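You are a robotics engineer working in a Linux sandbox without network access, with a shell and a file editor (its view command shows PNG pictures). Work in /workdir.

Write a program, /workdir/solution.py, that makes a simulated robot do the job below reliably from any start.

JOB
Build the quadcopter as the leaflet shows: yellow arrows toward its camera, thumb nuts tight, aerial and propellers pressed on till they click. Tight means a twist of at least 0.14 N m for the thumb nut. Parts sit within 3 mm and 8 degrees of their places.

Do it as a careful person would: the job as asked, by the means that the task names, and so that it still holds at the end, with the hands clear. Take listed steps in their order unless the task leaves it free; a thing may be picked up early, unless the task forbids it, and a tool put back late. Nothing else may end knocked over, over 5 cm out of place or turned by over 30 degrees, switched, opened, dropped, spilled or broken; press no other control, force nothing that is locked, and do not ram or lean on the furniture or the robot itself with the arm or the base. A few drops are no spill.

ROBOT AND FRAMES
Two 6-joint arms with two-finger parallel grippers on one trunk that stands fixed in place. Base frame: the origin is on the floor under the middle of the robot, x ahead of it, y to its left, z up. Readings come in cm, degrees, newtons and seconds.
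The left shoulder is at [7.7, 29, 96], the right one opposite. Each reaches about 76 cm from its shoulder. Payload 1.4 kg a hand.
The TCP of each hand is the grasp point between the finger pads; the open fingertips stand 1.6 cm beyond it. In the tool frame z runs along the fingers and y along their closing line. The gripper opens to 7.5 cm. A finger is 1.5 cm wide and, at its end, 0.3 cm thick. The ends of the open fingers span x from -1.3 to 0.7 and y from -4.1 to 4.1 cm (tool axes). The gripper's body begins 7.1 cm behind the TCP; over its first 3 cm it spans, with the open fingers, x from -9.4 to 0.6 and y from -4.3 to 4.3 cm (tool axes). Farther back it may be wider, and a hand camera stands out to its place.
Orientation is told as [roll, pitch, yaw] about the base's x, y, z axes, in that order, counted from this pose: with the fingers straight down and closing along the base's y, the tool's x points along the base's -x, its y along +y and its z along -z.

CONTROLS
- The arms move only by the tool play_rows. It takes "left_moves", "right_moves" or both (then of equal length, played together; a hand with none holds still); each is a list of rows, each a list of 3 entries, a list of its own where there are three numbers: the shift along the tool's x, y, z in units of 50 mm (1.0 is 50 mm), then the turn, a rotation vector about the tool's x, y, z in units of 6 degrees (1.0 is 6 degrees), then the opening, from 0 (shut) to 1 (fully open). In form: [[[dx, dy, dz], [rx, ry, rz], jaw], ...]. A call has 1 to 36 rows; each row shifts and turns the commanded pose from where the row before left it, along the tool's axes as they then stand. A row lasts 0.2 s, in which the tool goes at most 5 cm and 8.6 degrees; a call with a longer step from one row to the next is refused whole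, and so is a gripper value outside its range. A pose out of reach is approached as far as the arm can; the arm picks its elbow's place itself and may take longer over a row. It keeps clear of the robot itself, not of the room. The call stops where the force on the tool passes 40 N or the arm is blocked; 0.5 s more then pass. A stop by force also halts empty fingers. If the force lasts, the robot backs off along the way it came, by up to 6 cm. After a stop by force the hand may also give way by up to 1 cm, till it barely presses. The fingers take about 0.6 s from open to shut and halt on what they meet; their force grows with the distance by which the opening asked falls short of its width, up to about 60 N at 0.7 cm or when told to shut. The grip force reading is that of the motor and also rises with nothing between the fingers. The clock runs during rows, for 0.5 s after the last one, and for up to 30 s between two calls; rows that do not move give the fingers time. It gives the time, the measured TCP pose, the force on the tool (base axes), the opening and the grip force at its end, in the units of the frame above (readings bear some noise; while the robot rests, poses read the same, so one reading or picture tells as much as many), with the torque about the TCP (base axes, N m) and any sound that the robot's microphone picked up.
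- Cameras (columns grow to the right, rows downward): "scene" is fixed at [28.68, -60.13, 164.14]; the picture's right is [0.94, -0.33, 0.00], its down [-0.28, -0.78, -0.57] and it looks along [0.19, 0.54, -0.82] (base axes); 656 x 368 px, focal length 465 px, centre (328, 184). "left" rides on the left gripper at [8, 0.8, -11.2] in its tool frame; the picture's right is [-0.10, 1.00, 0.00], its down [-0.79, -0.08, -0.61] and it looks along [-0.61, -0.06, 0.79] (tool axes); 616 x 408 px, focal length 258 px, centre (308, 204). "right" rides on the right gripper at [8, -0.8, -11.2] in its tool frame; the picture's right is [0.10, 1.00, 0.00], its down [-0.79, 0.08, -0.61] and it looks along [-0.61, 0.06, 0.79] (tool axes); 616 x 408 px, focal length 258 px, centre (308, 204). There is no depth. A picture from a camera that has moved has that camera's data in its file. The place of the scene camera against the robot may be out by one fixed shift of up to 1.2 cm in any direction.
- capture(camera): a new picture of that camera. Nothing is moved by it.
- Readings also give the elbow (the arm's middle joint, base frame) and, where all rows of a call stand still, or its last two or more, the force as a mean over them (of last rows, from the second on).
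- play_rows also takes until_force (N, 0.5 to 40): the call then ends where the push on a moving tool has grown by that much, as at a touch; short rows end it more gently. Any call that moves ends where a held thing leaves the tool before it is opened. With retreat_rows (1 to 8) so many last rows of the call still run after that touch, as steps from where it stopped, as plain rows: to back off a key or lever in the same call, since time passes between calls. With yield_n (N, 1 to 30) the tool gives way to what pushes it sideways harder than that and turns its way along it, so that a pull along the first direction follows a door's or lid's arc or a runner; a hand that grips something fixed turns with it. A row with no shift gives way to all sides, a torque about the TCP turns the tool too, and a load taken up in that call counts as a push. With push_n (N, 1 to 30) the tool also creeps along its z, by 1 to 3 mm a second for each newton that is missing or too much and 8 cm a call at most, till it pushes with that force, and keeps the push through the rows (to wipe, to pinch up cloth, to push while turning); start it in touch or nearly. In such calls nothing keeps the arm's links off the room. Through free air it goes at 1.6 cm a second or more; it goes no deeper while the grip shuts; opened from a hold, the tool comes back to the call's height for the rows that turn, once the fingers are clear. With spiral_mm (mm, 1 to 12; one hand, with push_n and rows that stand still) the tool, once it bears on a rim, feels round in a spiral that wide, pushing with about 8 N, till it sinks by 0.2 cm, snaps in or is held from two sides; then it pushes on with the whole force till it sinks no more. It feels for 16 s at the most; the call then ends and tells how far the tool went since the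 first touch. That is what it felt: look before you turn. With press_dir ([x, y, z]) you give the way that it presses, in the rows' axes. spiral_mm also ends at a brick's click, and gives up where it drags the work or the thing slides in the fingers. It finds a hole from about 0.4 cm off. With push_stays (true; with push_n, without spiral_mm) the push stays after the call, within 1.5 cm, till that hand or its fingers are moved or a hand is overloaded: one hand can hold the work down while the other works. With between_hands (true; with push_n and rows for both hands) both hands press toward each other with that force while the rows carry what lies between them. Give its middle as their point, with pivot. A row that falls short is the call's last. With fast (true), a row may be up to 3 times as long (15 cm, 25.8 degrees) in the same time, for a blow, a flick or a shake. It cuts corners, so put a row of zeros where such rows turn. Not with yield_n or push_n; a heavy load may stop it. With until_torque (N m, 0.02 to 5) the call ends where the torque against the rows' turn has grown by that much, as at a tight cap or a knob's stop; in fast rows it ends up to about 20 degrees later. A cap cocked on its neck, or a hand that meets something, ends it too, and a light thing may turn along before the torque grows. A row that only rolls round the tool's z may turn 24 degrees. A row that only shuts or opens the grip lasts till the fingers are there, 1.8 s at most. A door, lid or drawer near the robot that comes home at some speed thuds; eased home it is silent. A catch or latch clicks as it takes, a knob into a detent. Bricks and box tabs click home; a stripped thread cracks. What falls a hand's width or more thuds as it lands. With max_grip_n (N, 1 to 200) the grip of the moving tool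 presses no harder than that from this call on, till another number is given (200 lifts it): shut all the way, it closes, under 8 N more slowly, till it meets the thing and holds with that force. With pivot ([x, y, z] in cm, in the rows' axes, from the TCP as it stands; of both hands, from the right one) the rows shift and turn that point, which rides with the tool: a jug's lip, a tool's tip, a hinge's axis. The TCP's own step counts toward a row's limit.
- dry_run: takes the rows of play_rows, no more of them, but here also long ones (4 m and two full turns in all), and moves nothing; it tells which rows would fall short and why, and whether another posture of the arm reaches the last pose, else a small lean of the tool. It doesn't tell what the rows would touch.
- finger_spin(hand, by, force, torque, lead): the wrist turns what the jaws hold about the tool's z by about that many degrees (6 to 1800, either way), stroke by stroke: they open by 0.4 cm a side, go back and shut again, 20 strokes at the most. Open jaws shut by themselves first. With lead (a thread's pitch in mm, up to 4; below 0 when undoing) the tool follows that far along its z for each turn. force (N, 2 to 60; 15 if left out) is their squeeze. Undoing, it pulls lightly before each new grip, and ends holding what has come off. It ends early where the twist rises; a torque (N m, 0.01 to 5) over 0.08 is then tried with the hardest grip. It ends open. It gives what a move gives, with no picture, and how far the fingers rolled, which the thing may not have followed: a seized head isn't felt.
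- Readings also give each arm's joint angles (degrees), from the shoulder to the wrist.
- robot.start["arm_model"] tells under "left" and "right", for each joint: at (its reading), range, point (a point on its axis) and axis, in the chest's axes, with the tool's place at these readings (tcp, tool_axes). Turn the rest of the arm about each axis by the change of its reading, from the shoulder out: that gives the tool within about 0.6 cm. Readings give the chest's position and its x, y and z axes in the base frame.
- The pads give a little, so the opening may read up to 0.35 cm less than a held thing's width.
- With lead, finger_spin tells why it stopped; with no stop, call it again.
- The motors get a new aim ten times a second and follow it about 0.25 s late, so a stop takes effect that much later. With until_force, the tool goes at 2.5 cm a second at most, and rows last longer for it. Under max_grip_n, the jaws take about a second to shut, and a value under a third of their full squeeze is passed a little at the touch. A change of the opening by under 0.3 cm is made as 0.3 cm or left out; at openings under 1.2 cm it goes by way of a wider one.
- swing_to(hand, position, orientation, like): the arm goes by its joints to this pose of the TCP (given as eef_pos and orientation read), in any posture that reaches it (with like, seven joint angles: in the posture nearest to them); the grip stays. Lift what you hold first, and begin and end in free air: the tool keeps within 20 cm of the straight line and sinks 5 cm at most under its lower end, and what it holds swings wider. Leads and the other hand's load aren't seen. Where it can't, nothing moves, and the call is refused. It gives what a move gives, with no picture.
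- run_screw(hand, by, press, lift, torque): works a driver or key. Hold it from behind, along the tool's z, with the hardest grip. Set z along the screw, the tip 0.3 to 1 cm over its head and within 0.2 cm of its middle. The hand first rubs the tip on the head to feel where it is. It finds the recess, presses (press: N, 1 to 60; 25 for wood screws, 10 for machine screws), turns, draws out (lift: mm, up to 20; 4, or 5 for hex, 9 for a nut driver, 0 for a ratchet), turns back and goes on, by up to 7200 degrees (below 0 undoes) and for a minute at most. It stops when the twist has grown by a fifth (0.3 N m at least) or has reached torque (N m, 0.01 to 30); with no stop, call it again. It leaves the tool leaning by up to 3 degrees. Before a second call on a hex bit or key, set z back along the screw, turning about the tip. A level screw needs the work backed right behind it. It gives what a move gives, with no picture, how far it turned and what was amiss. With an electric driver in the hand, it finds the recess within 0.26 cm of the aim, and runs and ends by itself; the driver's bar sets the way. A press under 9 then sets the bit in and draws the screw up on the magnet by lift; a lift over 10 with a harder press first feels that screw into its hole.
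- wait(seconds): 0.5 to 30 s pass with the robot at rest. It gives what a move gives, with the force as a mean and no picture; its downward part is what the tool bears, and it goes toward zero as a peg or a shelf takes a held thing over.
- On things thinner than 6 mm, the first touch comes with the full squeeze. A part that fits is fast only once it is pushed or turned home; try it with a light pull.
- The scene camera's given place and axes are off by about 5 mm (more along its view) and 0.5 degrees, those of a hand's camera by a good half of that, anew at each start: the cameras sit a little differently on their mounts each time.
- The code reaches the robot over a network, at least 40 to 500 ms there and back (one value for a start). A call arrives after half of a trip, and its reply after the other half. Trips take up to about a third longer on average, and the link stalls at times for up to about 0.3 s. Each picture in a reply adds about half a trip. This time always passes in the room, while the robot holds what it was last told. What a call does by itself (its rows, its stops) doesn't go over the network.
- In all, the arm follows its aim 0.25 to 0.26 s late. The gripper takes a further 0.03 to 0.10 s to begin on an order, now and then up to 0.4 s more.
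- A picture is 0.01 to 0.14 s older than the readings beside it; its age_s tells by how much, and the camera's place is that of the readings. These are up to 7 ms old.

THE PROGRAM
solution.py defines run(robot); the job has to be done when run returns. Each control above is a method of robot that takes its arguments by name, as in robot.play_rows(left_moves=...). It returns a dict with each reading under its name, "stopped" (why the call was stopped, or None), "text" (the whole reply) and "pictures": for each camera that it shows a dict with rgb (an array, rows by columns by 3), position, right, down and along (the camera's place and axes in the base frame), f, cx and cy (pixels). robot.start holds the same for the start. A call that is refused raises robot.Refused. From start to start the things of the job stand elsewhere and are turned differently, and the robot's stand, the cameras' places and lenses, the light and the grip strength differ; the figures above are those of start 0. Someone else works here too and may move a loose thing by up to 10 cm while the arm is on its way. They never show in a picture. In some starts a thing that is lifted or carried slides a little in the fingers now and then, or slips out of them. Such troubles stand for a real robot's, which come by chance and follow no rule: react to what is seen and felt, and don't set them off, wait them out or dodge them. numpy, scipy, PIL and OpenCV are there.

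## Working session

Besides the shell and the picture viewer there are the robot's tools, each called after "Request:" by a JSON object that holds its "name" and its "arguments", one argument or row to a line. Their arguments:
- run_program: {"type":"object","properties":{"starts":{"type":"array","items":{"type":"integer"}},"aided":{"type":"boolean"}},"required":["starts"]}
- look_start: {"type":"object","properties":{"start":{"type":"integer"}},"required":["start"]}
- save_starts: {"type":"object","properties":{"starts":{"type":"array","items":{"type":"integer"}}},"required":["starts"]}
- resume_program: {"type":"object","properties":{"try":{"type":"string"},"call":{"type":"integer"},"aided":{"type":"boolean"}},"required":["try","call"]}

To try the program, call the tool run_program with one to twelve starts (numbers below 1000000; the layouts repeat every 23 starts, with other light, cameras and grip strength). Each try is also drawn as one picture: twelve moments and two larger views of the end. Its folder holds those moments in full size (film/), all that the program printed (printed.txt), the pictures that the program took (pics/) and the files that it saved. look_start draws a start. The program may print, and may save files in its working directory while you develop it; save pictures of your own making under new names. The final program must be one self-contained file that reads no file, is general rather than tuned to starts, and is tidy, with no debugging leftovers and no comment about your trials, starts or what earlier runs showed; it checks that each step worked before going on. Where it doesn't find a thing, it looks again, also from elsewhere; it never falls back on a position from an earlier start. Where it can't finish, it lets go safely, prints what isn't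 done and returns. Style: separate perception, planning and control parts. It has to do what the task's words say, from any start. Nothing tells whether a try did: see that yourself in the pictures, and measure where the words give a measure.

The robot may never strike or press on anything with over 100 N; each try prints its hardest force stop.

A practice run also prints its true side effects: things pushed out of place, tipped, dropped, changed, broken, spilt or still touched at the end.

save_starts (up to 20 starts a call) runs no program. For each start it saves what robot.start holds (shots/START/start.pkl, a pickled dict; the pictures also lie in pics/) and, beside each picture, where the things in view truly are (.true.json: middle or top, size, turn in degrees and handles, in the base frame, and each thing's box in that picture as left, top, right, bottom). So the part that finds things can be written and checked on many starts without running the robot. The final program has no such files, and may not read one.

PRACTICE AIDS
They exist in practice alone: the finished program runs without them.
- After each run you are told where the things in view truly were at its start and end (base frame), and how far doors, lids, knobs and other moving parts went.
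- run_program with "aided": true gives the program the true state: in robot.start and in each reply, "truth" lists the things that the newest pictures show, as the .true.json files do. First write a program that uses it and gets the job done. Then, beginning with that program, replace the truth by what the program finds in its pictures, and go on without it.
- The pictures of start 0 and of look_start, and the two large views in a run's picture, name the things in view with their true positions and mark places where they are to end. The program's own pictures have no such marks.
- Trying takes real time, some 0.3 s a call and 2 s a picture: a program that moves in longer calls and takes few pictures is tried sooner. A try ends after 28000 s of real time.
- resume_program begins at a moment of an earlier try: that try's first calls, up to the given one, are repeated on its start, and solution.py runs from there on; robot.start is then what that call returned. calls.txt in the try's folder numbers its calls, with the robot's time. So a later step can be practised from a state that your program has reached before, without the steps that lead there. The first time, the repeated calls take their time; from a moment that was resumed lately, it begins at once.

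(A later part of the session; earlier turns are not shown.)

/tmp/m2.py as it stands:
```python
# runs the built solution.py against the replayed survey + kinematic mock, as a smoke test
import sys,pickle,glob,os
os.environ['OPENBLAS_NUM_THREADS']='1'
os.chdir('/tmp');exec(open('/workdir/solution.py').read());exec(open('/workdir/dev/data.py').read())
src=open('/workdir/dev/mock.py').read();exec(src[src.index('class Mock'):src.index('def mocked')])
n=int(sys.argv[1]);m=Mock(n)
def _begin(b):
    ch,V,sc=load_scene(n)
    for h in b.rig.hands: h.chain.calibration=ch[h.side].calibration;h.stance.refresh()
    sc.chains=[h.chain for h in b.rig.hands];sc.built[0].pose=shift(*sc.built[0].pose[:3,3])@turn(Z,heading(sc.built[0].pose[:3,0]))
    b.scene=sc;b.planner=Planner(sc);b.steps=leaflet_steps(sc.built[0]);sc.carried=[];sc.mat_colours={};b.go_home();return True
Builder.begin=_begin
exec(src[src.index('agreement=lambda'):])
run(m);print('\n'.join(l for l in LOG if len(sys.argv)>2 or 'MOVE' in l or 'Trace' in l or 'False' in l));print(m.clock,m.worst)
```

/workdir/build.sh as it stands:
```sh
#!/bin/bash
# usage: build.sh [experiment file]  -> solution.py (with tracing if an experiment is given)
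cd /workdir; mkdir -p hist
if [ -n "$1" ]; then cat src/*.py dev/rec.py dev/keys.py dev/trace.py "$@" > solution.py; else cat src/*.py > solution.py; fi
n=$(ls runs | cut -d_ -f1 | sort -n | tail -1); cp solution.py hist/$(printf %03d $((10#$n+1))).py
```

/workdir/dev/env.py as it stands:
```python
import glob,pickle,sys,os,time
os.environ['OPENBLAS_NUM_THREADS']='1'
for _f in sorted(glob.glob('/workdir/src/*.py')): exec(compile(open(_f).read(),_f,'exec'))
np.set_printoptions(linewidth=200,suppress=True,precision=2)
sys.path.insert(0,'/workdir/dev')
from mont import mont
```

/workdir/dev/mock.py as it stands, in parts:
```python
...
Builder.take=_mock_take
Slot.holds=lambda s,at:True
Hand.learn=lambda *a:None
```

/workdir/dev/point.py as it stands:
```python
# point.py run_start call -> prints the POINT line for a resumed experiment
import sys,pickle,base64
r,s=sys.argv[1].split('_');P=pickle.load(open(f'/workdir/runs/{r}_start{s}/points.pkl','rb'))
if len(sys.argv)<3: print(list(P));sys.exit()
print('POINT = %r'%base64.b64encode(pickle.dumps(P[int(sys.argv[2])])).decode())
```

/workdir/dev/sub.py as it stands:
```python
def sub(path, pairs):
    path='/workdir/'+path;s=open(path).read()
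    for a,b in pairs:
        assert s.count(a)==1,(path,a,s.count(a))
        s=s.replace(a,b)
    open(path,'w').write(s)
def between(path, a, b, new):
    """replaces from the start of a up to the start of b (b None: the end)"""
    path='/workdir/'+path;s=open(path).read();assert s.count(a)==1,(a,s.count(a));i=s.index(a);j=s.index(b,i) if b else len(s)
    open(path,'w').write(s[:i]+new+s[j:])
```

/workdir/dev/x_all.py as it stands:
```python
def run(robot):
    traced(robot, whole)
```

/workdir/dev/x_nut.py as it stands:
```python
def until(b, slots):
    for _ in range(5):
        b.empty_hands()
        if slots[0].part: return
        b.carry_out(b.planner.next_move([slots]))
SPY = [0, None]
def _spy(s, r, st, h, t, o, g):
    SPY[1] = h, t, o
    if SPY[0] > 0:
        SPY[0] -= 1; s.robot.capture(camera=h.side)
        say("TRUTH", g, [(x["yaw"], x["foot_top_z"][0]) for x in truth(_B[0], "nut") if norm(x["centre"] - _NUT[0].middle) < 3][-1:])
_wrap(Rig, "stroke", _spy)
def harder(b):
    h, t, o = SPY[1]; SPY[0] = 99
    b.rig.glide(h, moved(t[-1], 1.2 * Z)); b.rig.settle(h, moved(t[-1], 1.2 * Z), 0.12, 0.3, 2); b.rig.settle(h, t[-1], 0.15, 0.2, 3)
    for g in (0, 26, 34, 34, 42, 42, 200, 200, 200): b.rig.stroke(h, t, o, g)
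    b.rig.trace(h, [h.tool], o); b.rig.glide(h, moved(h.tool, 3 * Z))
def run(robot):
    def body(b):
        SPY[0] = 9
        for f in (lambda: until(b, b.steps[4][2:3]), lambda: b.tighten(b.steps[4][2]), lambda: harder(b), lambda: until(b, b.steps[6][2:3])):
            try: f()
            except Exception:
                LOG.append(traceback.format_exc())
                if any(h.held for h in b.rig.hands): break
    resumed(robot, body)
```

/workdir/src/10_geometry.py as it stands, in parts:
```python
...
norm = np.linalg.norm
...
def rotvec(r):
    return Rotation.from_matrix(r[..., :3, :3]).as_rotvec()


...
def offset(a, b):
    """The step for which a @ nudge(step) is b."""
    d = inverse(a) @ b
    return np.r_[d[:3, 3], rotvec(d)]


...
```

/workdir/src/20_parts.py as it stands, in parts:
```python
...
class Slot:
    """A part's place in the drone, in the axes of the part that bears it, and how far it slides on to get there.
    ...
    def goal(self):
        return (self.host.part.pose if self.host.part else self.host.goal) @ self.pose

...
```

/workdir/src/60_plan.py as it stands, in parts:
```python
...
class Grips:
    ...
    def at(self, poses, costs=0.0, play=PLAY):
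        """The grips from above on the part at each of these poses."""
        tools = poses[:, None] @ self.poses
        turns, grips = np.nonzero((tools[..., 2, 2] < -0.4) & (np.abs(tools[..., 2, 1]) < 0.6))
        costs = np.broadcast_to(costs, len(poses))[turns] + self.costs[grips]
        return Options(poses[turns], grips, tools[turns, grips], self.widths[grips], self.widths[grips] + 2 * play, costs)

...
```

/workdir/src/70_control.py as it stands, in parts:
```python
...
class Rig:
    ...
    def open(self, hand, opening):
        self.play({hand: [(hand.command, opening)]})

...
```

```bash
cd /workdir && python3 - <<'E'
exec(open('/workdir/dev/sub.py').read())
sub('src/10_geometry.py',[('return np.r_[d[:3, 3], rotvec(d)]','return np.concatenate([d[..., :3, 3], rotvec(d)], -1)')])
sub('dev/mock.py',[('Slot.holds=lambda s,at:True','Slot.holds=lambda s,at:norm(at[:3,3]-s.goal[:3,3])<2.5 and at[2,3]>76.1 and (s.part is not None)')])
E
./build.sh dev/x_all.py && time python3 /tmp/m2.py 1 v > /tmp/o.txt; grep -v "glide\|stroke\|press\|refit\|measure\|travel" /tmp/o.txt | cut -c1-150 | awk '/MOVE|TURN|TIGHT|INSP|END|NOT|Error|File/' | tail -n +12 | head -50; tail -1 /tmp/o.txt | cut -c1-400
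```

```text
 224.2 #178 MOVE blue motor arm left (42.3,-11.8,76.7) L53 b-0 -> (58.8,-7.2,77.9) L45 b-45 rear left blue motor arm cost 6.1
 255.7 #207 NOT IN PLACE rear left blue motor arm [-11.5 7.3 -20.7 1.9 2.8 0. ] 0.50
 255.7 #207 MOVE blue motor arm left (62.1,5.4,77.3) L42 b15 -> (63.0,5.9,79.4) L45 b15 rear right blue motor arm cost 9.6
 286.7 #236 NOT IN PLACE rear right blue motor arm [-11.1 6.3 -17.7 1.7 2.6 -0.2] 0.50
 286.7 #236 MOVE blue motor arm left (62.1,6.9,77.7) L37 b-15 -> (63.1,6.4,79.5) L40 b-15 rear right blue motor arm cost 9.4
 317.1 #265 NOT IN PLACE rear right blue motor arm [-11.4 7.2 -18.7 1.9 2.5 -0.1] 0.50
 317.1 #265 MOVE blue motor arm right (62.0,-11.9,76.9) L43 b15 -> (63.0,-12.6,79.4) L45 b15 rear left blue motor arm cost 10.5
 348.4 #294 NOT IN PLACE rear left blue motor arm [-11.3 -6.1 -17.7 -1.6 2.6 0. ] 0.50
 348.4 #294 MOVE blue motor arm right (62.0,-13.1,77.6) L42 b15 -> (63.0,-12.6,79.4) L45 b15 rear left blue motor arm cost 10.5
 379.8 #323 NOT IN PLACE rear left blue motor arm [-11.3 -6.1 -17.7 -1.6 2.6 0. ] 0.50
 379.8 #323 MOVE blue motor arm left (62.0,7.0,77.5) L42 b-15 -> (63.0,6.4,79.4) L45 b-15 rear right blue motor arm cost 10.9
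 410.3 #352 NOT IN PLACE rear right blue motor arm [-12.3 7.4 -19.6 2. 2.7 -0.1] 0.50
 410.3 #352 MOVE blue motor arm right (62.0,-12.6,77.6) L43 b-15 -> (41.8,15.2,79.2) L52 b84 spot cost 11.2
 432.9 #370 MOVE blue motor arm left (61.9,7.1,77.4) L42 b-15 -> (38.0,11.7,79.2) L49 b22 spot cost 12.7
 457.5 #390 MOVE blue motor arm left (44.4,24.9,76.9) L53 b57 -> (59.7,-8.0,77.9) L45 b-45 rear left blue motor arm cost 6.2
 490.8 #419 NOT IN PLACE rear left blue motor arm [-10.8 7. -20. 1.8 2.7 -0. ] 0.50
 490.8 #419 MOVE blue motor arm right (42.2,-11.4,76.9) L43 b1 -> (58.9,1.1,78.0) L35 b45 rear right blue motor arm cost 6.2
 524.1 #448 NOT IN PLACE rear right blue motor arm [ -9.8 -5.3 -17.2 -1.4 2.4 -0. ] 0.50
 524.1 #448 MOVE blue motor arm right (62.1,-11.4,77.0) L42 b-15 -> (63.0,-12.1,79.4) L45 b-15 rear left blue motor arm cost 10.8
 547.9 #466 MOVE blue motor arm left (62.1,5.9,77.3) L43 b-15 -> (52.8,-13.2,79.2) L49 b-32 spot cost 12.5
 570.7 #484 MOVE blue motor arm right (47.5,-32.0,77.0) L48 b-36 -> (59.7,1.9,78.0) L40 b45 rear right blue motor arm cost 5.7
 603.0 #513 NOT IN PLACE rear right blue motor arm [-10. -5.6 -17.4 -1.4 2.4 -0. ] 0.50
 603.0 #513 MOVE blue motor arm left (42.8,-11.0,76.7) L53 b-15 -> (58.8,-7.2,77.9) L45 b-45 rear left blue motor arm cost 8.8
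 634.1 #542 NOT IN PLACE rear left blue motor arm [-11.5 7.3 -20.7 1.9 2.8 0. ] 0.50
 634.1 #542 MOVE blue motor arm left (62.1,5.4,77.3) L42 b15 -> (63.0,5.9,79.4) L45 b15 rear right blue motor arm cost 11.7
 665.1 #571 NOT IN PLACE rear right blue motor arm [-11.1 6.3 -17.7 1.7 2.6 -0.2] 0.50
 665.1 #571 MOVE blue motor arm left (62.1,6.9,77.7) L37 b-15 -> (63.1,6.4,79.5) L40 b-15 rear right blue motor arm cost 12.7
 695.4 #600 NOT IN PLACE rear right blue motor arm [-11.4 7.2 -18.7 1.9 2.5 -0.1] 0.50
 695.4 #600 MOVE blue motor arm right (62.0,-11.4,76.9) L42 b-15 -> (63.0,-12.1,79.4) L45 b-15 rear left blue motor arm cost 13.3
 718.0 #618 MOVE blue motor arm left (62.0,7.0,77.5) L42 b-15 -> (48.1,29.0,79.2) L49 b-76 spot cost 15.4
 742.8 #638 MOVE blue motor arm left (43.7,29.8,76.9) L53 b1 -> (59.7,-8.0,77.9) L45 b-45 rear left blue motor arm cost 8.1
 771.2 #664 NOT IN PLACE rear left blue motor arm [-10.7 6.9 -20. 1.8 2.7 -0. ] 0.50
 771.2 #664 MOVE blue motor arm right (43.7,-11.7,76.9) L43 b-2 -> (58.9,1.1,78.0) L35 b45 rear right blue motor arm cost 10.1
 804.7 #693 NOT IN PLACE rear right blue motor arm [ -9.8 -5.3 -17.2 -1.4 2.4 -0. ] 0.50
 804.7 #693 MOVE blue motor arm left (62.1,5.4,77.4) L42 b15 -> (63.0,5.9,79.4) L45 b15 rear right blue motor arm cost 13.4
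 835.9 #722 NOT IN PLACE rear right blue motor arm [-11.1 6.3 -17.7 1.7 2.6 -0.2] 0.50
 835.9 #722 MOVE blue motor arm right (62.1,-11.9,77.0) L43 b15 -> (63.0,-12.6,79.4) L45 b15 rear left blue motor arm cost 13.4
 867.0 #751 NOT IN PLACE rear left blue motor arm [-11.3 -6.1 -17.7 -1.6 2.6 0. ] 0.50
 867.0 #751 MOVE blue motor arm right (62.0,-13.1,77.6) L42 b15 -> (63.0,-12.6,79.4) L45 b15 rear left blue motor arm cost 14.1
 898.0 #780 NOT IN PLACE rear left blue motor arm [-11.3 -6.1 -17.7 -1.6 2.6 0. ] 0.50
 898.0 #780 MOVE blue motor arm left (62.1,6.9,77.7) L37 b-15 -> (63.1,6.4,79.5) L40 b-15 rear right blue motor arm cost 14.5
 928.7 #809 NOT IN PLACE rear right blue motor arm [-11.4 7.2 -18.7 1.9 2.5 -0.1] 0.50
 928.7 #809 MOVE blue motor arm right (62.0,-12.6,77.6) L43 b-15 -> (56.1,-12.6,79.2) L52 b61 spot cost 14.3
 951.5 #827 MOVE blue motor arm left (62.0,7.0,77.5) L42 b-15 -> (46.9,26.9,79.2) L49 b-81 spot cost 16.9
 976.3 #847 MOVE blue motor arm left (44.1,31.1,76.9) L53 b11 -> (59.7,-8.0,77.9) L45 b-45 rear left blue motor arm cost 9.8
1005.1 #873 NOT IN PLACE rear left blue motor arm [-10.7 6.9 -20. 1.8 2.7 -0. ] 0.50
1005.1 #873 MOVE blue motor arm right (43.0,-11.6,76.9) L43 b4 -> (58.9,1.1,78.0) L35 b45 rear right blue motor arm cost 10.4
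1038.4 #902 NOT IN PLACE rear right blue motor arm [ -9.8 -5.3 -17.2 -1.4 2.4 -0. ] 0.50
1038.4 #902 MOVE blue motor arm right (62.1,-11.5,77.0) L42 b-15 -> (63.0,-12.1,79.4) L45 b-15 rear left blue motor arm cost 14.5
1062.2 #920 MOVE blue motor arm left (62.1,5.9,77.3) L43 b-15 -> (37.6,11.4,79.2) L49 b30 spot cost 16.0
3195.6999999999784 []
real	2m15.588s
user	2m12.969s
sys	0m2.174s
```

```bash
cd /workdir && python3 - <<'E'
exec(open('/workdir/dev/sub.py').read())
sub('dev/mock.py',[('Slot.holds=lambda s,at:norm(at[:3,3]-s.goal[:3,3])<2.5 and at[2,3]>76.1 and (s.part is not None)','''def _holds(s,at):
    if s.part: s.part.pose=s.goal
    return s.part is not None
Slot.holds=_holds''')])
E
time python3 /tmp/m2.py 1 v > /tmp/o.txt; grep -v "glide\|stroke\|press\|refit\|measure\|travel" /tmp/o.txt | cut -c1-150 | awk '/MOVE|TURN|TIGHT|INSP|END|NOT|Error|File/' | tail -n +14 | head -42; tail -1 /tmp/o.txt | cut -c1-400
```

```text
 298.0 #236 INSPECTED 0 True
 298.0 #236 MOVE power board left (50.9,11.5,77.2) L35 b75 -> (53.9,-3.1,80.0) L35 b0 power board cost 5.0
 341.1 #271 INSPECTED 1 True
 341.1 #271 MOVE spacer right (44.7,1.6,77.1) L30 b53 -> (57.2,-6.4,80.1) L30 b30 rear left spacer cost 1.2
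 373.1 #300 MOVE spacer left (38.1,23.4,77.0) L35 b20 -> (57.2,0.2,80.1) L35 b-30 rear right spacer cost 1.4
 402.7 #327 MOVE spacer right (40.9,8.4,77.2) L20 b44 -> (51.2,-6.1,80.2) L20 b0 front left spacer cost 1.1
 435.0 #356 MOVE spacer left (45.0,-8.3,77.1) L35 b-58 -> (51.1,-0.3,80.1) L35 b15 front right spacer cost 1.9
 476.2 #389 INSPECTED 2 True
 476.2 #389 MOVE controller deck right (72.2,-37.1,78.8) L46 b5 -> (38.7,13.8,78.4) L55 b-7 spot cost 13.3
 502.0 #407 MOVE controller deck left (45.0,25.1,77.1) L45 b78 -> (54.8,-2.1,82.3) L45 b-90 controller deck cost 4.1
 548.6 #443 INSPECTED 3 True
 548.6 #443 MOVE thumb nut right (39.1,-2.2,77.1) L39 b-44 -> (57.3,-1.0,82.6) L40 b60 rear right thumb nut cost 2.3
 787.5 #619 INSPECTED 3 True
 787.5 #619 MOVE thumb nut right (44.4,0.2,77.0) L45 b70 -> (57.5,-7.1,82.5) L45 b75 rear left thumb nut cost 2.6
1026.5 #799 INSPECTED 3 True
1026.5 #799 MOVE thumb nut left (44.3,-5.8,77.0) L45 b-68 -> (57.5,1.0,82.5) L45 b-75 rear right thumb nut cost 2.7
1264.2 #971 INSPECTED 3 True
1264.2 #971 MOVE thumb nut left (43.8,-3.4,77.0) L45 b37 -> (57.2,-5.1,82.5) L45 b-60 rear left thumb nut cost 2.8
1508.2 #1149 INSPECTED 3 True
1508.2 #1149 MOVE thumb nut right (44.0,-6.0,77.0) L40 b-18 -> (57.1,-6.8,82.6) L40 b45 rear left thumb nut cost 3.3
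1754.5 #1329 INSPECTED 3 True
1754.5 #1329 MOVE thumb nut right (44.4,-6.7,77.1) L35 b-53 -> (57.0,-0.5,82.7) L35 b30 rear right thumb nut cost 3.3
2000.2 #1507 INSPECTED 3 True
2000.2 #1507 MOVE thumb nut left (44.4,0.9,77.0) L40 b39 -> (57.1,-5.4,82.6) L40 b-45 rear left thumb nut cost 3.8
2235.6 #1683 INSPECTED 3 True
2235.6 #1683 MOVE thumb nut left (41.3,-20.9,76.8) L54 b-16 -> (56.9,0.8,82.3) L55 b-45 rear right thumb nut cost 3.8
2481.1 #1865 INSPECTED 3 True
2481.1 #1865 MOVE thumb nut right (44.2,-2.5,77.0) L40 b-39 -> (57.3,-1.0,82.6) L40 b60 rear right thumb nut cost 4.1
2722.1 #2041 INSPECTED 3 True
2722.1 #2041 MOVE thumb nut right (44.3,-7.1,77.0) L-40 b151 -> (57.8,-7.1,82.6) L-40 b-90 rear left thumb nut cost 4.1
2986.0 #2225 INSPECTED 3 True
2986.0 #2225 MOVE thumb nut right (42.4,-7.5,76.7) L55 b-17 -> (57.8,-7.4,82.3) L55 b90 rear left thumb nut cost 4.2
3233.2 #2407 INSPECTED 3 True
3233.2 #2407 MOVE thumb nut left (42.7,-6.7,76.9) L-40 b-162 -> (57.8,0.7,82.5) L-40 b90 rear right thumb nut cost 4.2
3507.4 #2590 INSPECTED 3 True
3507.4 #2590 MOVE thumb nut left (42.6,-7.9,76.6) L60 b-6 -> (57.8,1.3,82.2) L60 b-90 rear right thumb nut cost 4.4
3755.6 #2768 INSPECTED 3 True
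3755.6 #2768 MOVE thumb nut right (45.0,-15.7,77.0) L35 b81 -> (57.4,-6.8,82.5) L35 b60 rear left thumb nut cost 4.6
3993.5 #2944 INSPECTED 3 True
3993.5 #2944 MOVE thumb nut left (44.3,11.6,77.1) L35 b10 -> (57.3,0.7,82.7) L35 b-60 rear right thumb nut cost 4.7
4033.1 #2977 TURN left 7 (56.8,0.9,82.2) L60 b-45 (57.8,1.3,82.2) L60 b-90 height 0.00
4120.4 #3005 TIGHT rear right thumb nut True [0. 0. 0. 0. 0. 0.]
4203.149999999897 []
real	2m10.077s
user	2m8.843s
sys	0m1.087s
```

```bash
cd /workdir && python3 dev/point.py 012_1 521 > /tmp/pt.py && ./build.sh /tmp/pt.py dev/x_nut.py && python3 -c "import ast;ast.parse(open('solution.py').read())"
```

```text
(no output)
```

Request:
{"name": "resume_program", "arguments": {
  "try": "012_start1",
  "call": 521,
  "aided": true
}}

```text
start 1: the program ran to its end; ended at 1646 s after 258 calls; force stops 0; side effects: none; picture: runs/015_start1/film.png
truly, at the start (base frame, cm): motor arm middle [52.6, 21.0, 77.0], turned -3.0 degrees; motor arm middle [61.4, 10.3, 77.0], turned -147.0 degrees; motor arm middle [41.7, 35.0, 77.7], turned -97.0 degrees; motor arm middle [55.0, 32.3, 77.7], turned -90.0 degrees; power board middle [68.8, -10.4, 75.8], turned 34.0 degrees; spacer middle [47.4, 5.7, 76.1], turned -92.0 degrees; spacer middle [39.6, 23.7, 76.1], turned 89.0 degrees; spacer middle [46.1, -8.8, 76.1], turned 40.0 degrees; spacer middle [42.1, 8.9, 76.1], turned -160.0 degrees; controller deck middle [74.7, -37.7, 76.4], turned 48.0 degrees; thumb nut middle [40.6, -2.8, 75.6], turned -81.0 degrees; thumb nut middle [45.8, -14.7, 75.6], turned -83.0 degrees; thumb nut middle [45.4, -2.6, 75.6], turned 160.0 degrees; thumb nut middle [43.2, -21.1, 75.6], turned 19.0 degrees; satellite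 aerial middle [71.7, 33.2, 76.2], turned 9.0 degrees; propeller middle [39.5, -39.0, 76.6], turned -90.0 degrees
truly, at the end (base frame, cm): motor arm middle [50.9, -7.7, 77.7], turned -136.0 degrees; motor arm middle [51.5, 3.7, 77.7], turned 130.0 degrees; motor arm middle [62.5, 3.2, 77.7], turned 44.0 degrees; motor arm middle [62.2, -8.0, 77.7], turned -46.0 degrees; power board middle [56.7, -2.2, 78.5], turned -93.0 degrees; spacer middle [53.9, 0.9, 79.1], turned 71.0 degrees; spacer middle [53.6, -5.0, 79.1], turned 133.0 degrees; spacer middle [59.6, -5.4, 79.1], turned -155.0 degrees; controller deck middle [56.7, -2.3, 81.6], turned -93.0 degrees; thumb nut middle [41.9, -1.5, 75.6], turned -83.0 degrees; thumb nut middle [46.6, -13.6, 75.6], turned -85.0 degrees; thumb nut middle [46.7, -1.5, 75.6], turned 158.0 degrees; thumb nut middle [59.9, 0.6, 81.1], turned -40.0 degrees; satellite aerial middle [74.6, 33.7, 76.1], turned 38.0 degrees; propeller middle [39.6, -37.7, 76.6], turned -92.0 degrees; propeller middle [43.9, -18.3, 75.8], turned 99.0 degrees
```

```bash
cd /workdir; ls runs/015_start1; grep -v " glide " runs/015_start1/trace.txt | cut -c1-260 | head -150
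```

```text
calls.txt
film
film.png
log.pkl
pics
points.pkl
printed.txt
snaps.pkl
solution.py
trace.txt
 892.2 #0 MOVE thumb nut right (42.0,-20.3,77.1) L41 b-68 -> (57.2,-1.0,82.6) L40 b60 rear right thumb nut cost 2.5
 903.0 #1 travel right True [-0.9 1.7 -1.1 0.2 0.2 -0.2] other (44.1,40.0,95.7) L14 b-0
 903.0 #2 refit thumb nut 0.36 [-0. -3.3 -0.9 1.3 0.5 -1.5]
 912.7 #9 taken True w 1.97/2.10 [-0. -0.3 1. 0.2 -0.9 0.1]
 919.7 #10 travel right True [ 3.1 -2.3 0.2 -0.3 0.4 -0.9] other (51.8,14.3,86.0) L40 b-5
 921.2 #13 measure [0.15] [ 1.6 -0.3 -2.4 0.3 0.9 0.1] fix [-1. 2.4 -2.5 -0. -0.1 -0.3] [ 0.4 -0.9 -1.1 0.2 0.5 0. ]
 924.7 #16 measure [0.14] [ 0.2 0.1 -0.1 -0.1 -0.2 -0.1] fix [-0.7 2.3 -2.2 -0. -0.2 -0.3] [ 0.2 -1. -1.1 0.2 0.5 -0. ]
 931.2 #19 press 5 3 part [-0.2 -0.2 -2. -0.3 -0.3 0.2] F [2.4 1.3 2.4] 
 933.4 #20 press 6 3 part [-0.7 0.1 0.9 -0.1 -0.5 0.2] F [-6. -3.2 -1.4] 
 935.3 #21 press 5 0 part [-1.3 -2.5 -7.6 -0.3 0.4 -0.1] F [ 9.7 3.5 -2.9] 
 936.6 #22 press 2 0 part [ 0.2 -0.5 -0.4 0.1 -0.3 -0.1] F [-0.5 -0.4 1.9] 
 936.6 #22 fast True
 936.6 #22 engaged True
 936.6 #22 lowered True [ -0.5 -0.3 5.5 0.2 -0.8 -19.9]
 941.1 #27 measure [0.24] [ 0.6 0.5 -0.1 0.9 1.9 -0. ] fix [-0.4 2. -3.5 -0.3 -0.1 -0.4] [-0.4 1. 0.2 -0.1 0.3 -0.2]
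 941.1 #27 IN PLACE rear right thumb nut [ 0.1 0.2 5.4 0.9 1.1 -4.9] 0.24
 941.1 #27 FITTED rear right thumb nut False
 947.0 #28 travel left True [ 1.1 1.2 3.9 -0.1 0.1 0. ] other (48.5,-14.5,88.2) L19 b-19
 948.5 #31 measure [0.27] [-0.3 0.1 0.4 0.1 -0.1 0. ] fix [ 1.7 1.2 -2. -0.1 0.2 0.3] [ 0.8 0.1 -2. -0.2 -0. -0.2]
 948.5 #31 TURN left 7 (56.7,0.8,82.2) L60 b-45 (57.7,1.2,82.2) L60 b-90 height 0.58
 961.0 #37 stroke 0.099 w 2.64 g 0 z 81.16 F [-4.1 1.6 0.6] [-1.1 -0.9 0.1 0.2 -0.2 0.2]
 961.0 #38 TRUTH 0 [(127.0, 81.0)]
 966.4 #39 stroke 0.139 w 1.94 g 27 z 81.16 F [-7.6 0.7 -0.4] [ 0.5 -1.7 3.2 -0.3 -0.3 0. ]
 966.4 #40 TRUTH 26 [(82.0, 81.0)]
 972.0 #41 stroke -0.037 w 1.94 g 27 z 81.15 F [ 6.6 -2.3 -0.4] [ 1.1 -2.1 4.3 -0.6 -0.5 -0.3]
 972.0 #42 TRUTH 26 [(38.0, 81.0)]
 978.1 #43 stroke 0.094 w 1.97 g 27 z 81.14 F [-4.9 0.6 1.1] [ 0.8 -2.3 5.2 -0.4 -0.4 -0.1]
 978.1 #44 TRUTH 26 [(-7.0, 81.0)]
 983.9 #45 stroke 0.113 w 1.97 g 27 z 81.13 F [-3.9 1.2 -0.3] [ 0.9 -2.5 3.3 -0.2 -0.8 -0.3]
 983.9 #46 TRUTH 26 [(-49.0, 80.9)]
 989.4 #47 stroke 0.066 w 1.97 g 22 z 81.12 F [-6.1 0.7 -0.4] [ 0.8 -2.6 3.8 -0.6 -0.8 0. ]
 989.4 #48 TRUTH 26 [(-95.0, 80.9)]
 995.3 #49 stroke 0.063 w 1.94 g 22 z 81.11 F [-5. 0.4 0.2] [ 0.7 -2.8 3.2 -0.4 -0.7 -0.2]
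 995.3 #50 TRUTH 26 [(-139.0, 80.9)]
1001.2 #51 stroke 0.105 w 2.00 g 27 z 81.10 F [-7.2 1. -0.4] [ 0.9 -1.6 3.3 -0.3 -0.5 -0.1]
1001.2 #52 TRUTH 26 [(176.0, 80.9)]
1006.7 #53 stroke 0.040 w 1.94 g 27 z 81.09 F [-7.8 2.5 0.4] [ 1.1 -2.1 3. -0.5 -0.4 -0.2]
1006.7 #54 TRUTH 26 [(132.0, 80.9)]
1012.3 #55 stroke 0.011 w 1.97 g 21 z 81.08 F [-0.1 0.2 1.1] [ 1.3 -2. 4.3 -0.5 -0.6 -0.1]
1017.6 #56 stroke 0.110 w 1.94 g 27 z 81.07 F [-6.2 0.1 0.3] [ 0.6 -2. 3.8 -0.2 -0.9 -0. ]
1022.3 #57 stroke 0.037 w 2.00 g 28 z 81.06 F [ 1. -1.7 0.7] [ 1. -1.8 3.7 -0.4 -0.4 -0.1]
1027.5 #58 stroke 0.083 w 1.94 g 27 z 81.05 F [-7.4 1.6 -0.1] [ 0.5 -2.2 4.8 -0.3 -0.5 -0.1]
1032.2 #59 stroke 0.097 w 1.97 g 22 z 81.04 F [-5.7 0.4 -0.4] [ 0.8 -1.6 3.6 -0.2 -0.7 -0.1]
1037.5 #60 stroke 0.083 w 1.94 g 27 z 81.03 F [-8.9 2.4 -0.5] [ 1.2 -2.1 3.4 -0.1 -0.6 -0.4]
1042.2 #61 stroke 0.081 w 2.00 g 27 z 81.02 F [-3.7 -0.6 0.3] [ 1.1 -2.1 3.2 -0.2 -0.9 0.1]
1047.4 #62 stroke 0.119 w 1.94 g 26 z 81.01 F [-5.1 1.2 0.4] [ 1. -2.1 4. -0.2 -0.7 0. ]
1052.1 #63 stroke 0.107 w 1.97 g 22 z 81.00 F [-7. 0.4 0.1] [ 0.9 -0.9 2.7 -0.4 -0.9 -0. ]
1057.3 #64 stroke 0.144 w 1.94 g 26 z 80.99 F [-6.3 1.4 -0.2] [ 1.1 -1.9 2.9 -0. -0.9 -0.2]
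1062.2 #65 stroke 0.074 w 2.00 g 28 z 80.98 F [-3.5 -0.1 0.3] [ 0.9 -0.6 3.1 -0.1 -0.8 0.1]
1067.4 #66 stroke 0.079 w 1.94 g 27 z 80.97 F [-6.9 0.6 0.2] [ 1.1 -2. 4.5 -0.2 -0.9 -0.2]
1072.4 #67 stroke 0.081 w 1.97 g 22 z 80.96 F [-5.1 0.2 0.5] [ 0.9 -1.5 3.8 -0. -0.7 0. ]
1077.7 #68 stroke 0.217 w 1.94 g 27 z 80.95 F [-10.7 0.8 1.5] [ 1.1 -1.6 2.9 0.1 -0.9 -0.1]
1082.9 #69 stroke 0.071 w 2.00 g 27 z 80.94 F [-5.8 1. 0.1] [ 0.9 -1.2 3.4 -0.1 -0.9 -0.1]
1088.0 #70 stroke -0.112 w 1.94 g 26 z 80.93 F [ 8.8 -2.3 0.8] [ 1.2 -2. 4.1 0.1 -0.7 -0.3]
1092.7 #71 stroke 0.078 w 1.97 g 22 z 80.92 F [-5.6 0.7 0. ] [ 0.9 -1.2 1.7 0.3 -1. -0.1]
1097.7 #72 stroke 0.092 w 1.94 g 26 z 80.91 F [-5.1 0.2 -0.2] [ 1. -1.2 3. 0.1 -1. 0. ]
1102.7 #73 stroke 0.064 w 2.00 g 27 z 80.90 F [-4.9 0.3 0.5] [ 0.8 -0.3 1.5 0.2 -0.9 0.3]
1107.7 #74 stroke 0.079 w 1.94 g 27 z 80.89 F [-4.6 0.1 1.2] [ 1. -0.5 2.6 -0.1 -0.9 -0. ]
1112.8 #75 stroke 0.288 w 1.97 g 27 z 80.88 F [-13. 1.9 1.7] [ 1.4 -1.3 0.7 0.3 -0.6 -0.2]
1118.1 #76 stroke 0.098 w 1.97 g 27 z 80.87 F [-7.3 0.6 0.3] [ 1. 0. 1.9 0.3 -0.8 -0.3]
1123.3 #77 stroke 0.083 w 2.00 g 27 z 80.86 F [-5.5 0.7 -0.6] [ 0.9 -0.1 1.9 0.4 -0.9 0.3]
1128.5 #78 stroke 0.135 w 1.97 g 22 z 80.85 F [-5.2 1. -0.6] [ 0.7 -1. 2.5 -0.1 -1.2 0.1]
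1133.8 #79 stroke 0.036 w 1.94 g 27 z 80.84 F [-2.8 0.1 0. ] [ 1.1 -0.6 1.2 0.2 -0.8 0. ]
1139.0 #80 stroke 0.071 w 2.00 g 27 z 80.83 F [-4.8 1.1 -0.1] [ 1.1 -0.9 1.9 0.2 -0.9 -0. ]
1144.0 #81 stroke 0.117 w 1.97 g 27 z 80.82 F [-4.7 -0.6 -0.2] [ 1.2 -0.9 -0.1 0.2 -0.7 0.1]
1148.9 #82 stroke 0.065 w 1.97 g 22 z 80.81 F [-4.6 1. 0.4] [ 0.9 -1.6 2.5 0.5 -1. 0.1]
1154.1 #83 stroke 0.093 w 1.94 g 27 z 80.80 F [-4.9 0.3 -0.2] [ 1. -0.5 1.1 0.2 -0.9 -0.2]
1159.2 #84 stroke 0.104 w 2.00 g 27 z 80.79 F [-6.1 0.2 0.7] [ 0.8 0.4 2.1 0.4 -0.9 0.1]
1164.4 #85 stroke 0.105 w 1.94 g 26 z 80.78 F [-6.9 0.3 0. ] [ 1.1 -1. 0.8 0.4 -0.8 0.1]
1169.5 #86 stroke 0.082 w 1.97 g 21 z 80.77 F [-6.2 -0.1 -0.4] [ 1.1 -1.6 1.6 0.2 -1.1 -0.1]
1174.9 #87 stroke 0.075 w 1.97 g 27 z 80.76 F [-4.6 1. 0.8] [ 1.1 -1.5 2. 0.2 -1.1 -0.2]
1180.1 #88 stroke 0.056 w 2.00 g 26 z 80.75 F [-3.8 0.2 0.7] [ 1.1 -1.3 1.5 0.3 -0.8 0.1]
1185.7 #89 stroke 0.067 w 1.94 g 27 z 80.74 F [-3.5 -0.1 0. ] [ 0.7 0.2 0.9 0.5 -1.1 0.2]
1191.0 #90 stroke 0.025 w 1.97 g 27 z 80.73 F [-4.5 0.6 -0.2] [ 0.7 -1.2 1.4 0.3 -1.2 0.2]
1196.2 #91 stroke 0.034 w 1.97 g 28 z 80.72 F [-2.6 -1. 0.5] [ 1.1 0.1 1.4 0.4 -1.1 0.1]
1201.3 #92 stroke 0.007 w 1.97 g 26 z 80.71 F [-2.9 0.4 0.8] [ 1. -0.7 2.7 0.2 -1. -0.1]
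1206.5 #93 stroke 0.089 w 1.97 g 22 z 80.70 F [-5.4 -0.4 0.3] [ 0.9 -0.4 0.7 0.7 -1.1 0.2]
1211.6 #94 stroke 0.070 w 1.94 g 26 z 80.69 F [-5.3 0. -0.4] [ 0.9 -0. 1.2 0.4 -1.2 -0. ]
1216.8 #95 stroke 0.051 w 2.00 g 21 z 80.68 F [-5.9 0.8 -0.4] [ 1. 0.3 1.7 0.5 -1.3 -0.1]
1221.5 #96 stroke 0.065 w 1.94 g 22 z 80.67 F [-4.5 -0.3 -0.1] [ 1.2 -0.9 2.5 0.3 -1.3 -0.1]
1226.5 #97 stroke 0.083 w 1.97 g 27 z 80.66 F [-4.6 0.1 0.4] [ 1. 0.3 1.4 0.7 -1. 0.1]
1231.4 #98 stroke 0.065 w 2.00 g 22 z 80.65 F [-3.7 0.7 0. ] [ 0.9 1.4 1.2 0.9 -1.1 0.2]
1236.4 #99 stroke 0.234 w 1.97 g 27 z 80.64 F [-4.8 -0.7 -0.4] [ 1.1 0.2 1.2 0.8 -1.1 0.8]
1241.5 #100 stroke 0.203 w 1.94 g 25 z 80.63 F [-5.7 0.4 -0.1] [ 1. 3. 1. 0.9 -0.6 0.6]
1246.6 #101 stroke 0.175 w 1.94 g 25 z 80.62 F [-3.4 0.7 0.6] [ 1. 2.6 1.9 0.9 -1.1 0.5]
1251.5 #102 stroke 0.192 w 1.94 g 24 z 80.61 F [-3.3 0.4 -0.3] [ 1.3 2.3 1.2 1. -1. 0.4]
1256.8 #103 stroke 0.183 w 1.94 g 24 z 80.60 F [-3. 0.3 -0.4] [ 0.7 4.4 0.8 1.1 -0.8 0.8]
1262.1 #104 stroke 0.217 w 1.94 g 25 z 80.59 F [-4.7 0. -0.5] [ 0.8 3.2 0.7 1.2 -0.9 0.8]
1267.4 #105 stroke 0.181 w 1.94 g 23 z 80.58 F [-5.1 -0.5 0. ] [ 1. 2.8 1.2 1. -1. 0.7]
1272.7 #106 stroke 0.162 w 1.94 g 24 z 80.58 F [-5.3 0.5 0.3] [ 0.5 4. 1.5 1.2 -1.1 1. ]
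1278.0 #107 stroke 0.156 w 1.94 g 24 z 80.58 F [-3.8 0.2 -0.3] [ 0.8 4. 1.7 1.2 -0.9 0.6]
1283.2 #108 stroke 0.140 w 1.94 g 23 z 80.58 F [-2.4 -0.2 0.6] [ 1.4 3.5 1.4 1. -0.9 0.7]
1288.3 #109 stroke 0.205 w 1.94 g 24 z 80.58 F [-4.9 0.8 0.1] [ 0.8 3.9 1.8 0.9 -1. 1. ]
1293.6 #110 stroke 0.207 w 1.94 g 24 z 80.58 F [-5.1 0.9 0.6] [ 0.4 5.6 1.9 1.3 -1.3 0.8]
1298.8 #111 stroke 0.182 w 1.94 g 23 z 80.58 F [-5.9 1.3 -0.4] [ 0.4 3.8 2. 1.2 -1.2 0.8]
1304.0 #112 stroke 0.190 w 1.94 g 24 z 80.58 F [-5.1 1. 0.3] [ 0.8 6.2 1.1 1.1 -1.2 0.5]
1309.2 #113 stroke 0.189 w 1.94 g 25 z 80.58 F [-4.5 0. 0.1] [ 0.8 6.4 1. 1.5 -1.3 0.6]
1314.4 #114 stroke 0.170 w 1.94 g 24 z 80.58 F [-3.3 0.4 -0.7] [ 0.9 4.8 1.9 1.1 -1.4 0.5]
1319.7 #115 stroke -0.007 w 1.94 g 24 z 80.58 F [ 5.7 -2.1 -0.9] [ 1.1 5. 2.7 1.3 -1.3 0.6]
1324.8 #116 stroke 0.170 w 1.94 g 23 z 80.58 F [-3.9 0. 1.1] [ 1. 4.6 2.6 0.8 -1.5 0.6]
1330.1 #117 stroke 0.078 w 1.94 g 23 z 80.58 F [-3.6 -0.5 0.4] [ 0.5 5.7 2.2 0.9 -1.6 0.8]
1335.5 #118 stroke 0.142 w 1.94 g 23 z 80.58 F [-3.8 -1.4 0.5] [ 0.7 6. 1.5 1.4 -1.5 0.7]
1341.1 #119 stroke 0.131 w 1.94 g 24 z 80.58 F [-5.1 0.5 -1.3] [ 0.9 6.4 2.8 1.3 -1.7 0.6]
1346.3 #120 stroke 0.145 w 1.94 g 24 z 80.58 F [-2.9 -0.5 0.4] [ 0.8 5.8 3.3 1.2 -1.7 0.7]
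1351.5 #121 stroke -0.018 w 1.94 g 24 z 80.58 F [ 5.2 -1.7 -0.4] [ 1. 7.1 2.4 1.2 -1.7 0.7]
1356.7 #122 stroke 0.012 w 1.94 g 24 z 80.58 F [ 3.9 0.2 -0.6] [ 0.8 6.9 1.9 1.4 -1.5 0.5]
1361.7 #123 stroke 0.160 w 1.94 g 23 z 80.58 F [-3.5 0. -0.2] [ 0.9 6.6 2.6 1. -1.9 0.7]
1366.7 #124 stroke 0.138 w 1.94 g 26 z 80.58 F [-2.4 -0.7 -0.6] [ 0.9 7.1 2.5 1.4 -2.1 0.7]
1371.9 #125 stroke 0.149 w 1.94 g 24 z 80.58 F [-3.9 -0.4 0. ] [ 0.7 7.1 2.1 1.3 -1.8 0.7]
1377.0 #126 stroke 0.107 w 1.94 g 24 z 80.58 F [-2.8 0.2 -0.5] [ 0.9 7.2 2.1 1.4 -2. 0.6]
1381.2 #127 !! stopped in row 13 (left hand): the held thing left the tool; the commanded pose is now the measured one
1381.2 #127 stroke -0.135 w 0.00 g 23 z 80.58 F [2.8 0.4 1.7] [-16.6 11.3 1. 1.5 1.3 31.4]
1384.7 #131 measure [0.18] [ 0. -0.2 -1.3 -0.3 -0. 0. ] fix [ 1.1 1.6 -1.6 -0.5 0.4 -0.3] [-0.4 -0.8 -3. 0.1 -0.2 -0.6]
1384.7 #131 IN PLACE rear right thumb nut [-0.2 0. -1.3 0.7 1. -4.9] 0.18
1384.7 #131 TIGHT rear right thumb nut False [-0.2 0. -1.3 0.7 1. -4.9]
1396.4 #135 stroke 0.122 w 2.61 g 0 z 80.45 F [-7.1 1.6 1. ] [-1.2 -0.3 0.7 -0.4 -0.3 -0.2]
1396.4 #136 TRUTH 0 [(-17.0, 80.5)]
1402.0 #137 stroke 6.410 w 1.91 g 22 z 80.45 F [ -5.5 -10.5 -0.1] [14.7 -3.4 -0.7 1.5 7.9 12.3]
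1402.0 #138 TRUTH 26 [(-22.0, 80.5)]
1407.3 #139 stroke 0.188 w 1.94 g 30 z 80.45 F [-6.1 2.4 0.9] [11.8 7.8 2.5 0.6 -2.2 1.5]
1407.3 #140 TRUTH 34 [(-25.0, 80.5)]
1412.8 #141 stroke 0.148 w 1.97 g 32 z 80.45 F [-1.9 0.7 -0.1] [12.1 7.3 2.4 0.7 -2.1 1.4]
1412.8 #142 TRUTH 34 [(-26.0, 80.5)]
1418.4 #143 stroke 0.209 w 1.94 g 37 z 80.45 F [-6.4 1.9 0.2] [11.8 7.8 2.1 0.4 -2.1 1.6]
1418.4 #144 TRUTH 42 [(-26.0, 80.5)]
1423.5 #145 !! stopped in row 14 (left hand): the held thing left the tool; the commanded pose is now the measured one
1423.5 #145 stroke 0.051 w 0.00 g 8 z 80.45 F [1.9 2.6 2.8] [ 2. 20.3 -0.7 1.6 1.1 22.3]
1423.5 #146 TRUTH 42 [(-27.0, 80.5)]
1429.2 #147 stroke 0.153 w 1.91 g 54 z 80.45 F [3.1 0.5 0.2] [11.5 6.9 4.9 0.3 -1.4 1.6]
1429.2 #148 TRUTH 200 [(-40.0, 80.5)]
1434.3 #149 !! stopped in row 16 (left hand): the held thing left the tool; the commanded pose is now the measured one
1434.3 #149 stroke -0.233 w 0.00 g 42 z 80.45 F [ 6.2 -1.5 -0.1] [10.9 11.8 12.6 -0.7 -0.6 7.9]
1434.3 #150 TRUTH 200 [(-40.0, 80.5)]
1440.0 #151 !! stopped in row 16 (left hand): the held thing left the tool; the commanded pose is now the measured one
1440.0 #151 stroke -0.035 w 0.00 g 42 z 80.45 F [ 0.8 0.8 -0.7] [12.3 17.3 7.7 0.8 -1.2 2.7]
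1440.0 #152 TRUTH 200 [(-40.0, 80.5)]
1444.2 #154 MOVE green propeller right (53.1,-19.7,77.0) L11 b-3 -> (38.2,6.7,77.0) L10 b113 spot cost 17.0
1447.8 #155 travel right True [-2.1 -0.5 -0. 0.1 0.2 -0.8] other (58.1,2.9,86.1) L61 b-88
1447.8 #156 refit green propeller 0.42 [ 2.4 6.8 0.3 -2.1 3.5 -2.2]
1447.8 #156 taken False w 3.71/2.00 
1447.8 #156 MOVE green propeller right (53.2,-18.9,77.3) L17 b-5 -> (40.2,-14.5,77.3) L20 b100 spot cost 16.8
1451.5 #157 travel right True [-2.2 -2.9 -6.2 -0.3 1.1 -0.2] other (58.1,2.9,86.2) L61 b-88
1451.5 #158 refit green propeller 0.51 [ 4.9 1.7 -0.1 0.2 0.9 0.2]
1462.5 #166 taken True w 2.00/2.00 [-1.1 -0.4 -1.7 1.6 -0.8 -0.9]
1468.1 #167 travel right True [-0.7 -2. -0.4 -0.3 0.1 -0.7] other (44.1,39.7,95.5) L14 b-1
1476.4 #174 refit green propeller 0.53 [-0.9 0.2 -0.5 -1.8 -5.3 0.2]
1476.4 #174 MOVE green propeller left (38.6,-14.2,76.9) L-35 b-170 -> (62.9,7.1,82.0) L60 b-44 rear right green propeller cost 9.1
1484.8 #175 travel left True [-2.6 -1.5 3.1 -0.6 0.5 -0.2] other (43.8,-39.9,95.6) L14 b-0
1484.8 #176 refit green propeller 0.52 [ 0.5 -3. -1.1 1.4 1.1 -0.2]
1498.7 #186 taken True w 1.45/1.57 [-2.3 -0. 5.5 0.2 -6.7 -0.9]
```

```bash
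cd /workdir; cat dev/x_nut.py; wc src/*.py
```

```text
def until(b, slots):
    for _ in range(5):
        b.empty_hands()
        if slots[0].part: return
        b.carry_out(b.planner.next_move([slots]))
SPY = [0, None]
def _spy(s, r, st, h, t, o, g):
    SPY[1] = h, t, o
    if SPY[0] > 0:
        SPY[0] -= 1; s.robot.capture(camera=h.side)
        say("TRUTH", g, [(x["yaw"], x["foot_top_z"][0]) for x in truth(_B[0], "nut") if norm(x["centre"] - _NUT[0].middle) < 3][-1:])
_wrap(Rig, "stroke", _spy)
def harder(b):
    h, t, o = SPY[1]; SPY[0] = 99
    b.rig.glide(h, moved(t[-1], 1.2 * Z)); b.rig.settle(h, moved(t[-1], 1.2 * Z), 0.12, 0.3, 2); b.rig.settle(h, t[-1], 0.15, 0.2, 3)
    for g in (0, 26, 34, 34, 42, 42, 200, 200, 200): b.rig.stroke(h, t, o, g)
    b.rig.trace(h, [h.tool], o); b.rig.glide(h, moved(h.tool, 3 * Z))
def run(robot):
    def body(b):
        SPY[0] = 9
        for f in (lambda: until(b, b.steps[4][2:3]), lambda: b.tighten(b.steps[4][2]), lambda: harder(b), lambda: until(b, b.steps[6][2:3])):
            try: f()
            except Exception:
                LOG.append(traceback.format_exc())
                if any(h.held for h in b.rig.hands): break
    resumed(robot, body)
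   223   1119   9131 src/10_geometry.py
   258   1740  13273 src/20_parts.py
   175   1002   8588 src/30_kinematics.py
   195   1148  10057 src/40_views.py
   171   1060   9422 src/45_fit.py
   278   1813  16122 src/50_find.py
   112    724   6357 src/55_scene.py
   601   4596  37768 src/60_plan.py
   202   1137  10033 src/70_control.py
   481   2565  23991 src/80_job.py
  2696  16904 144742 total
```

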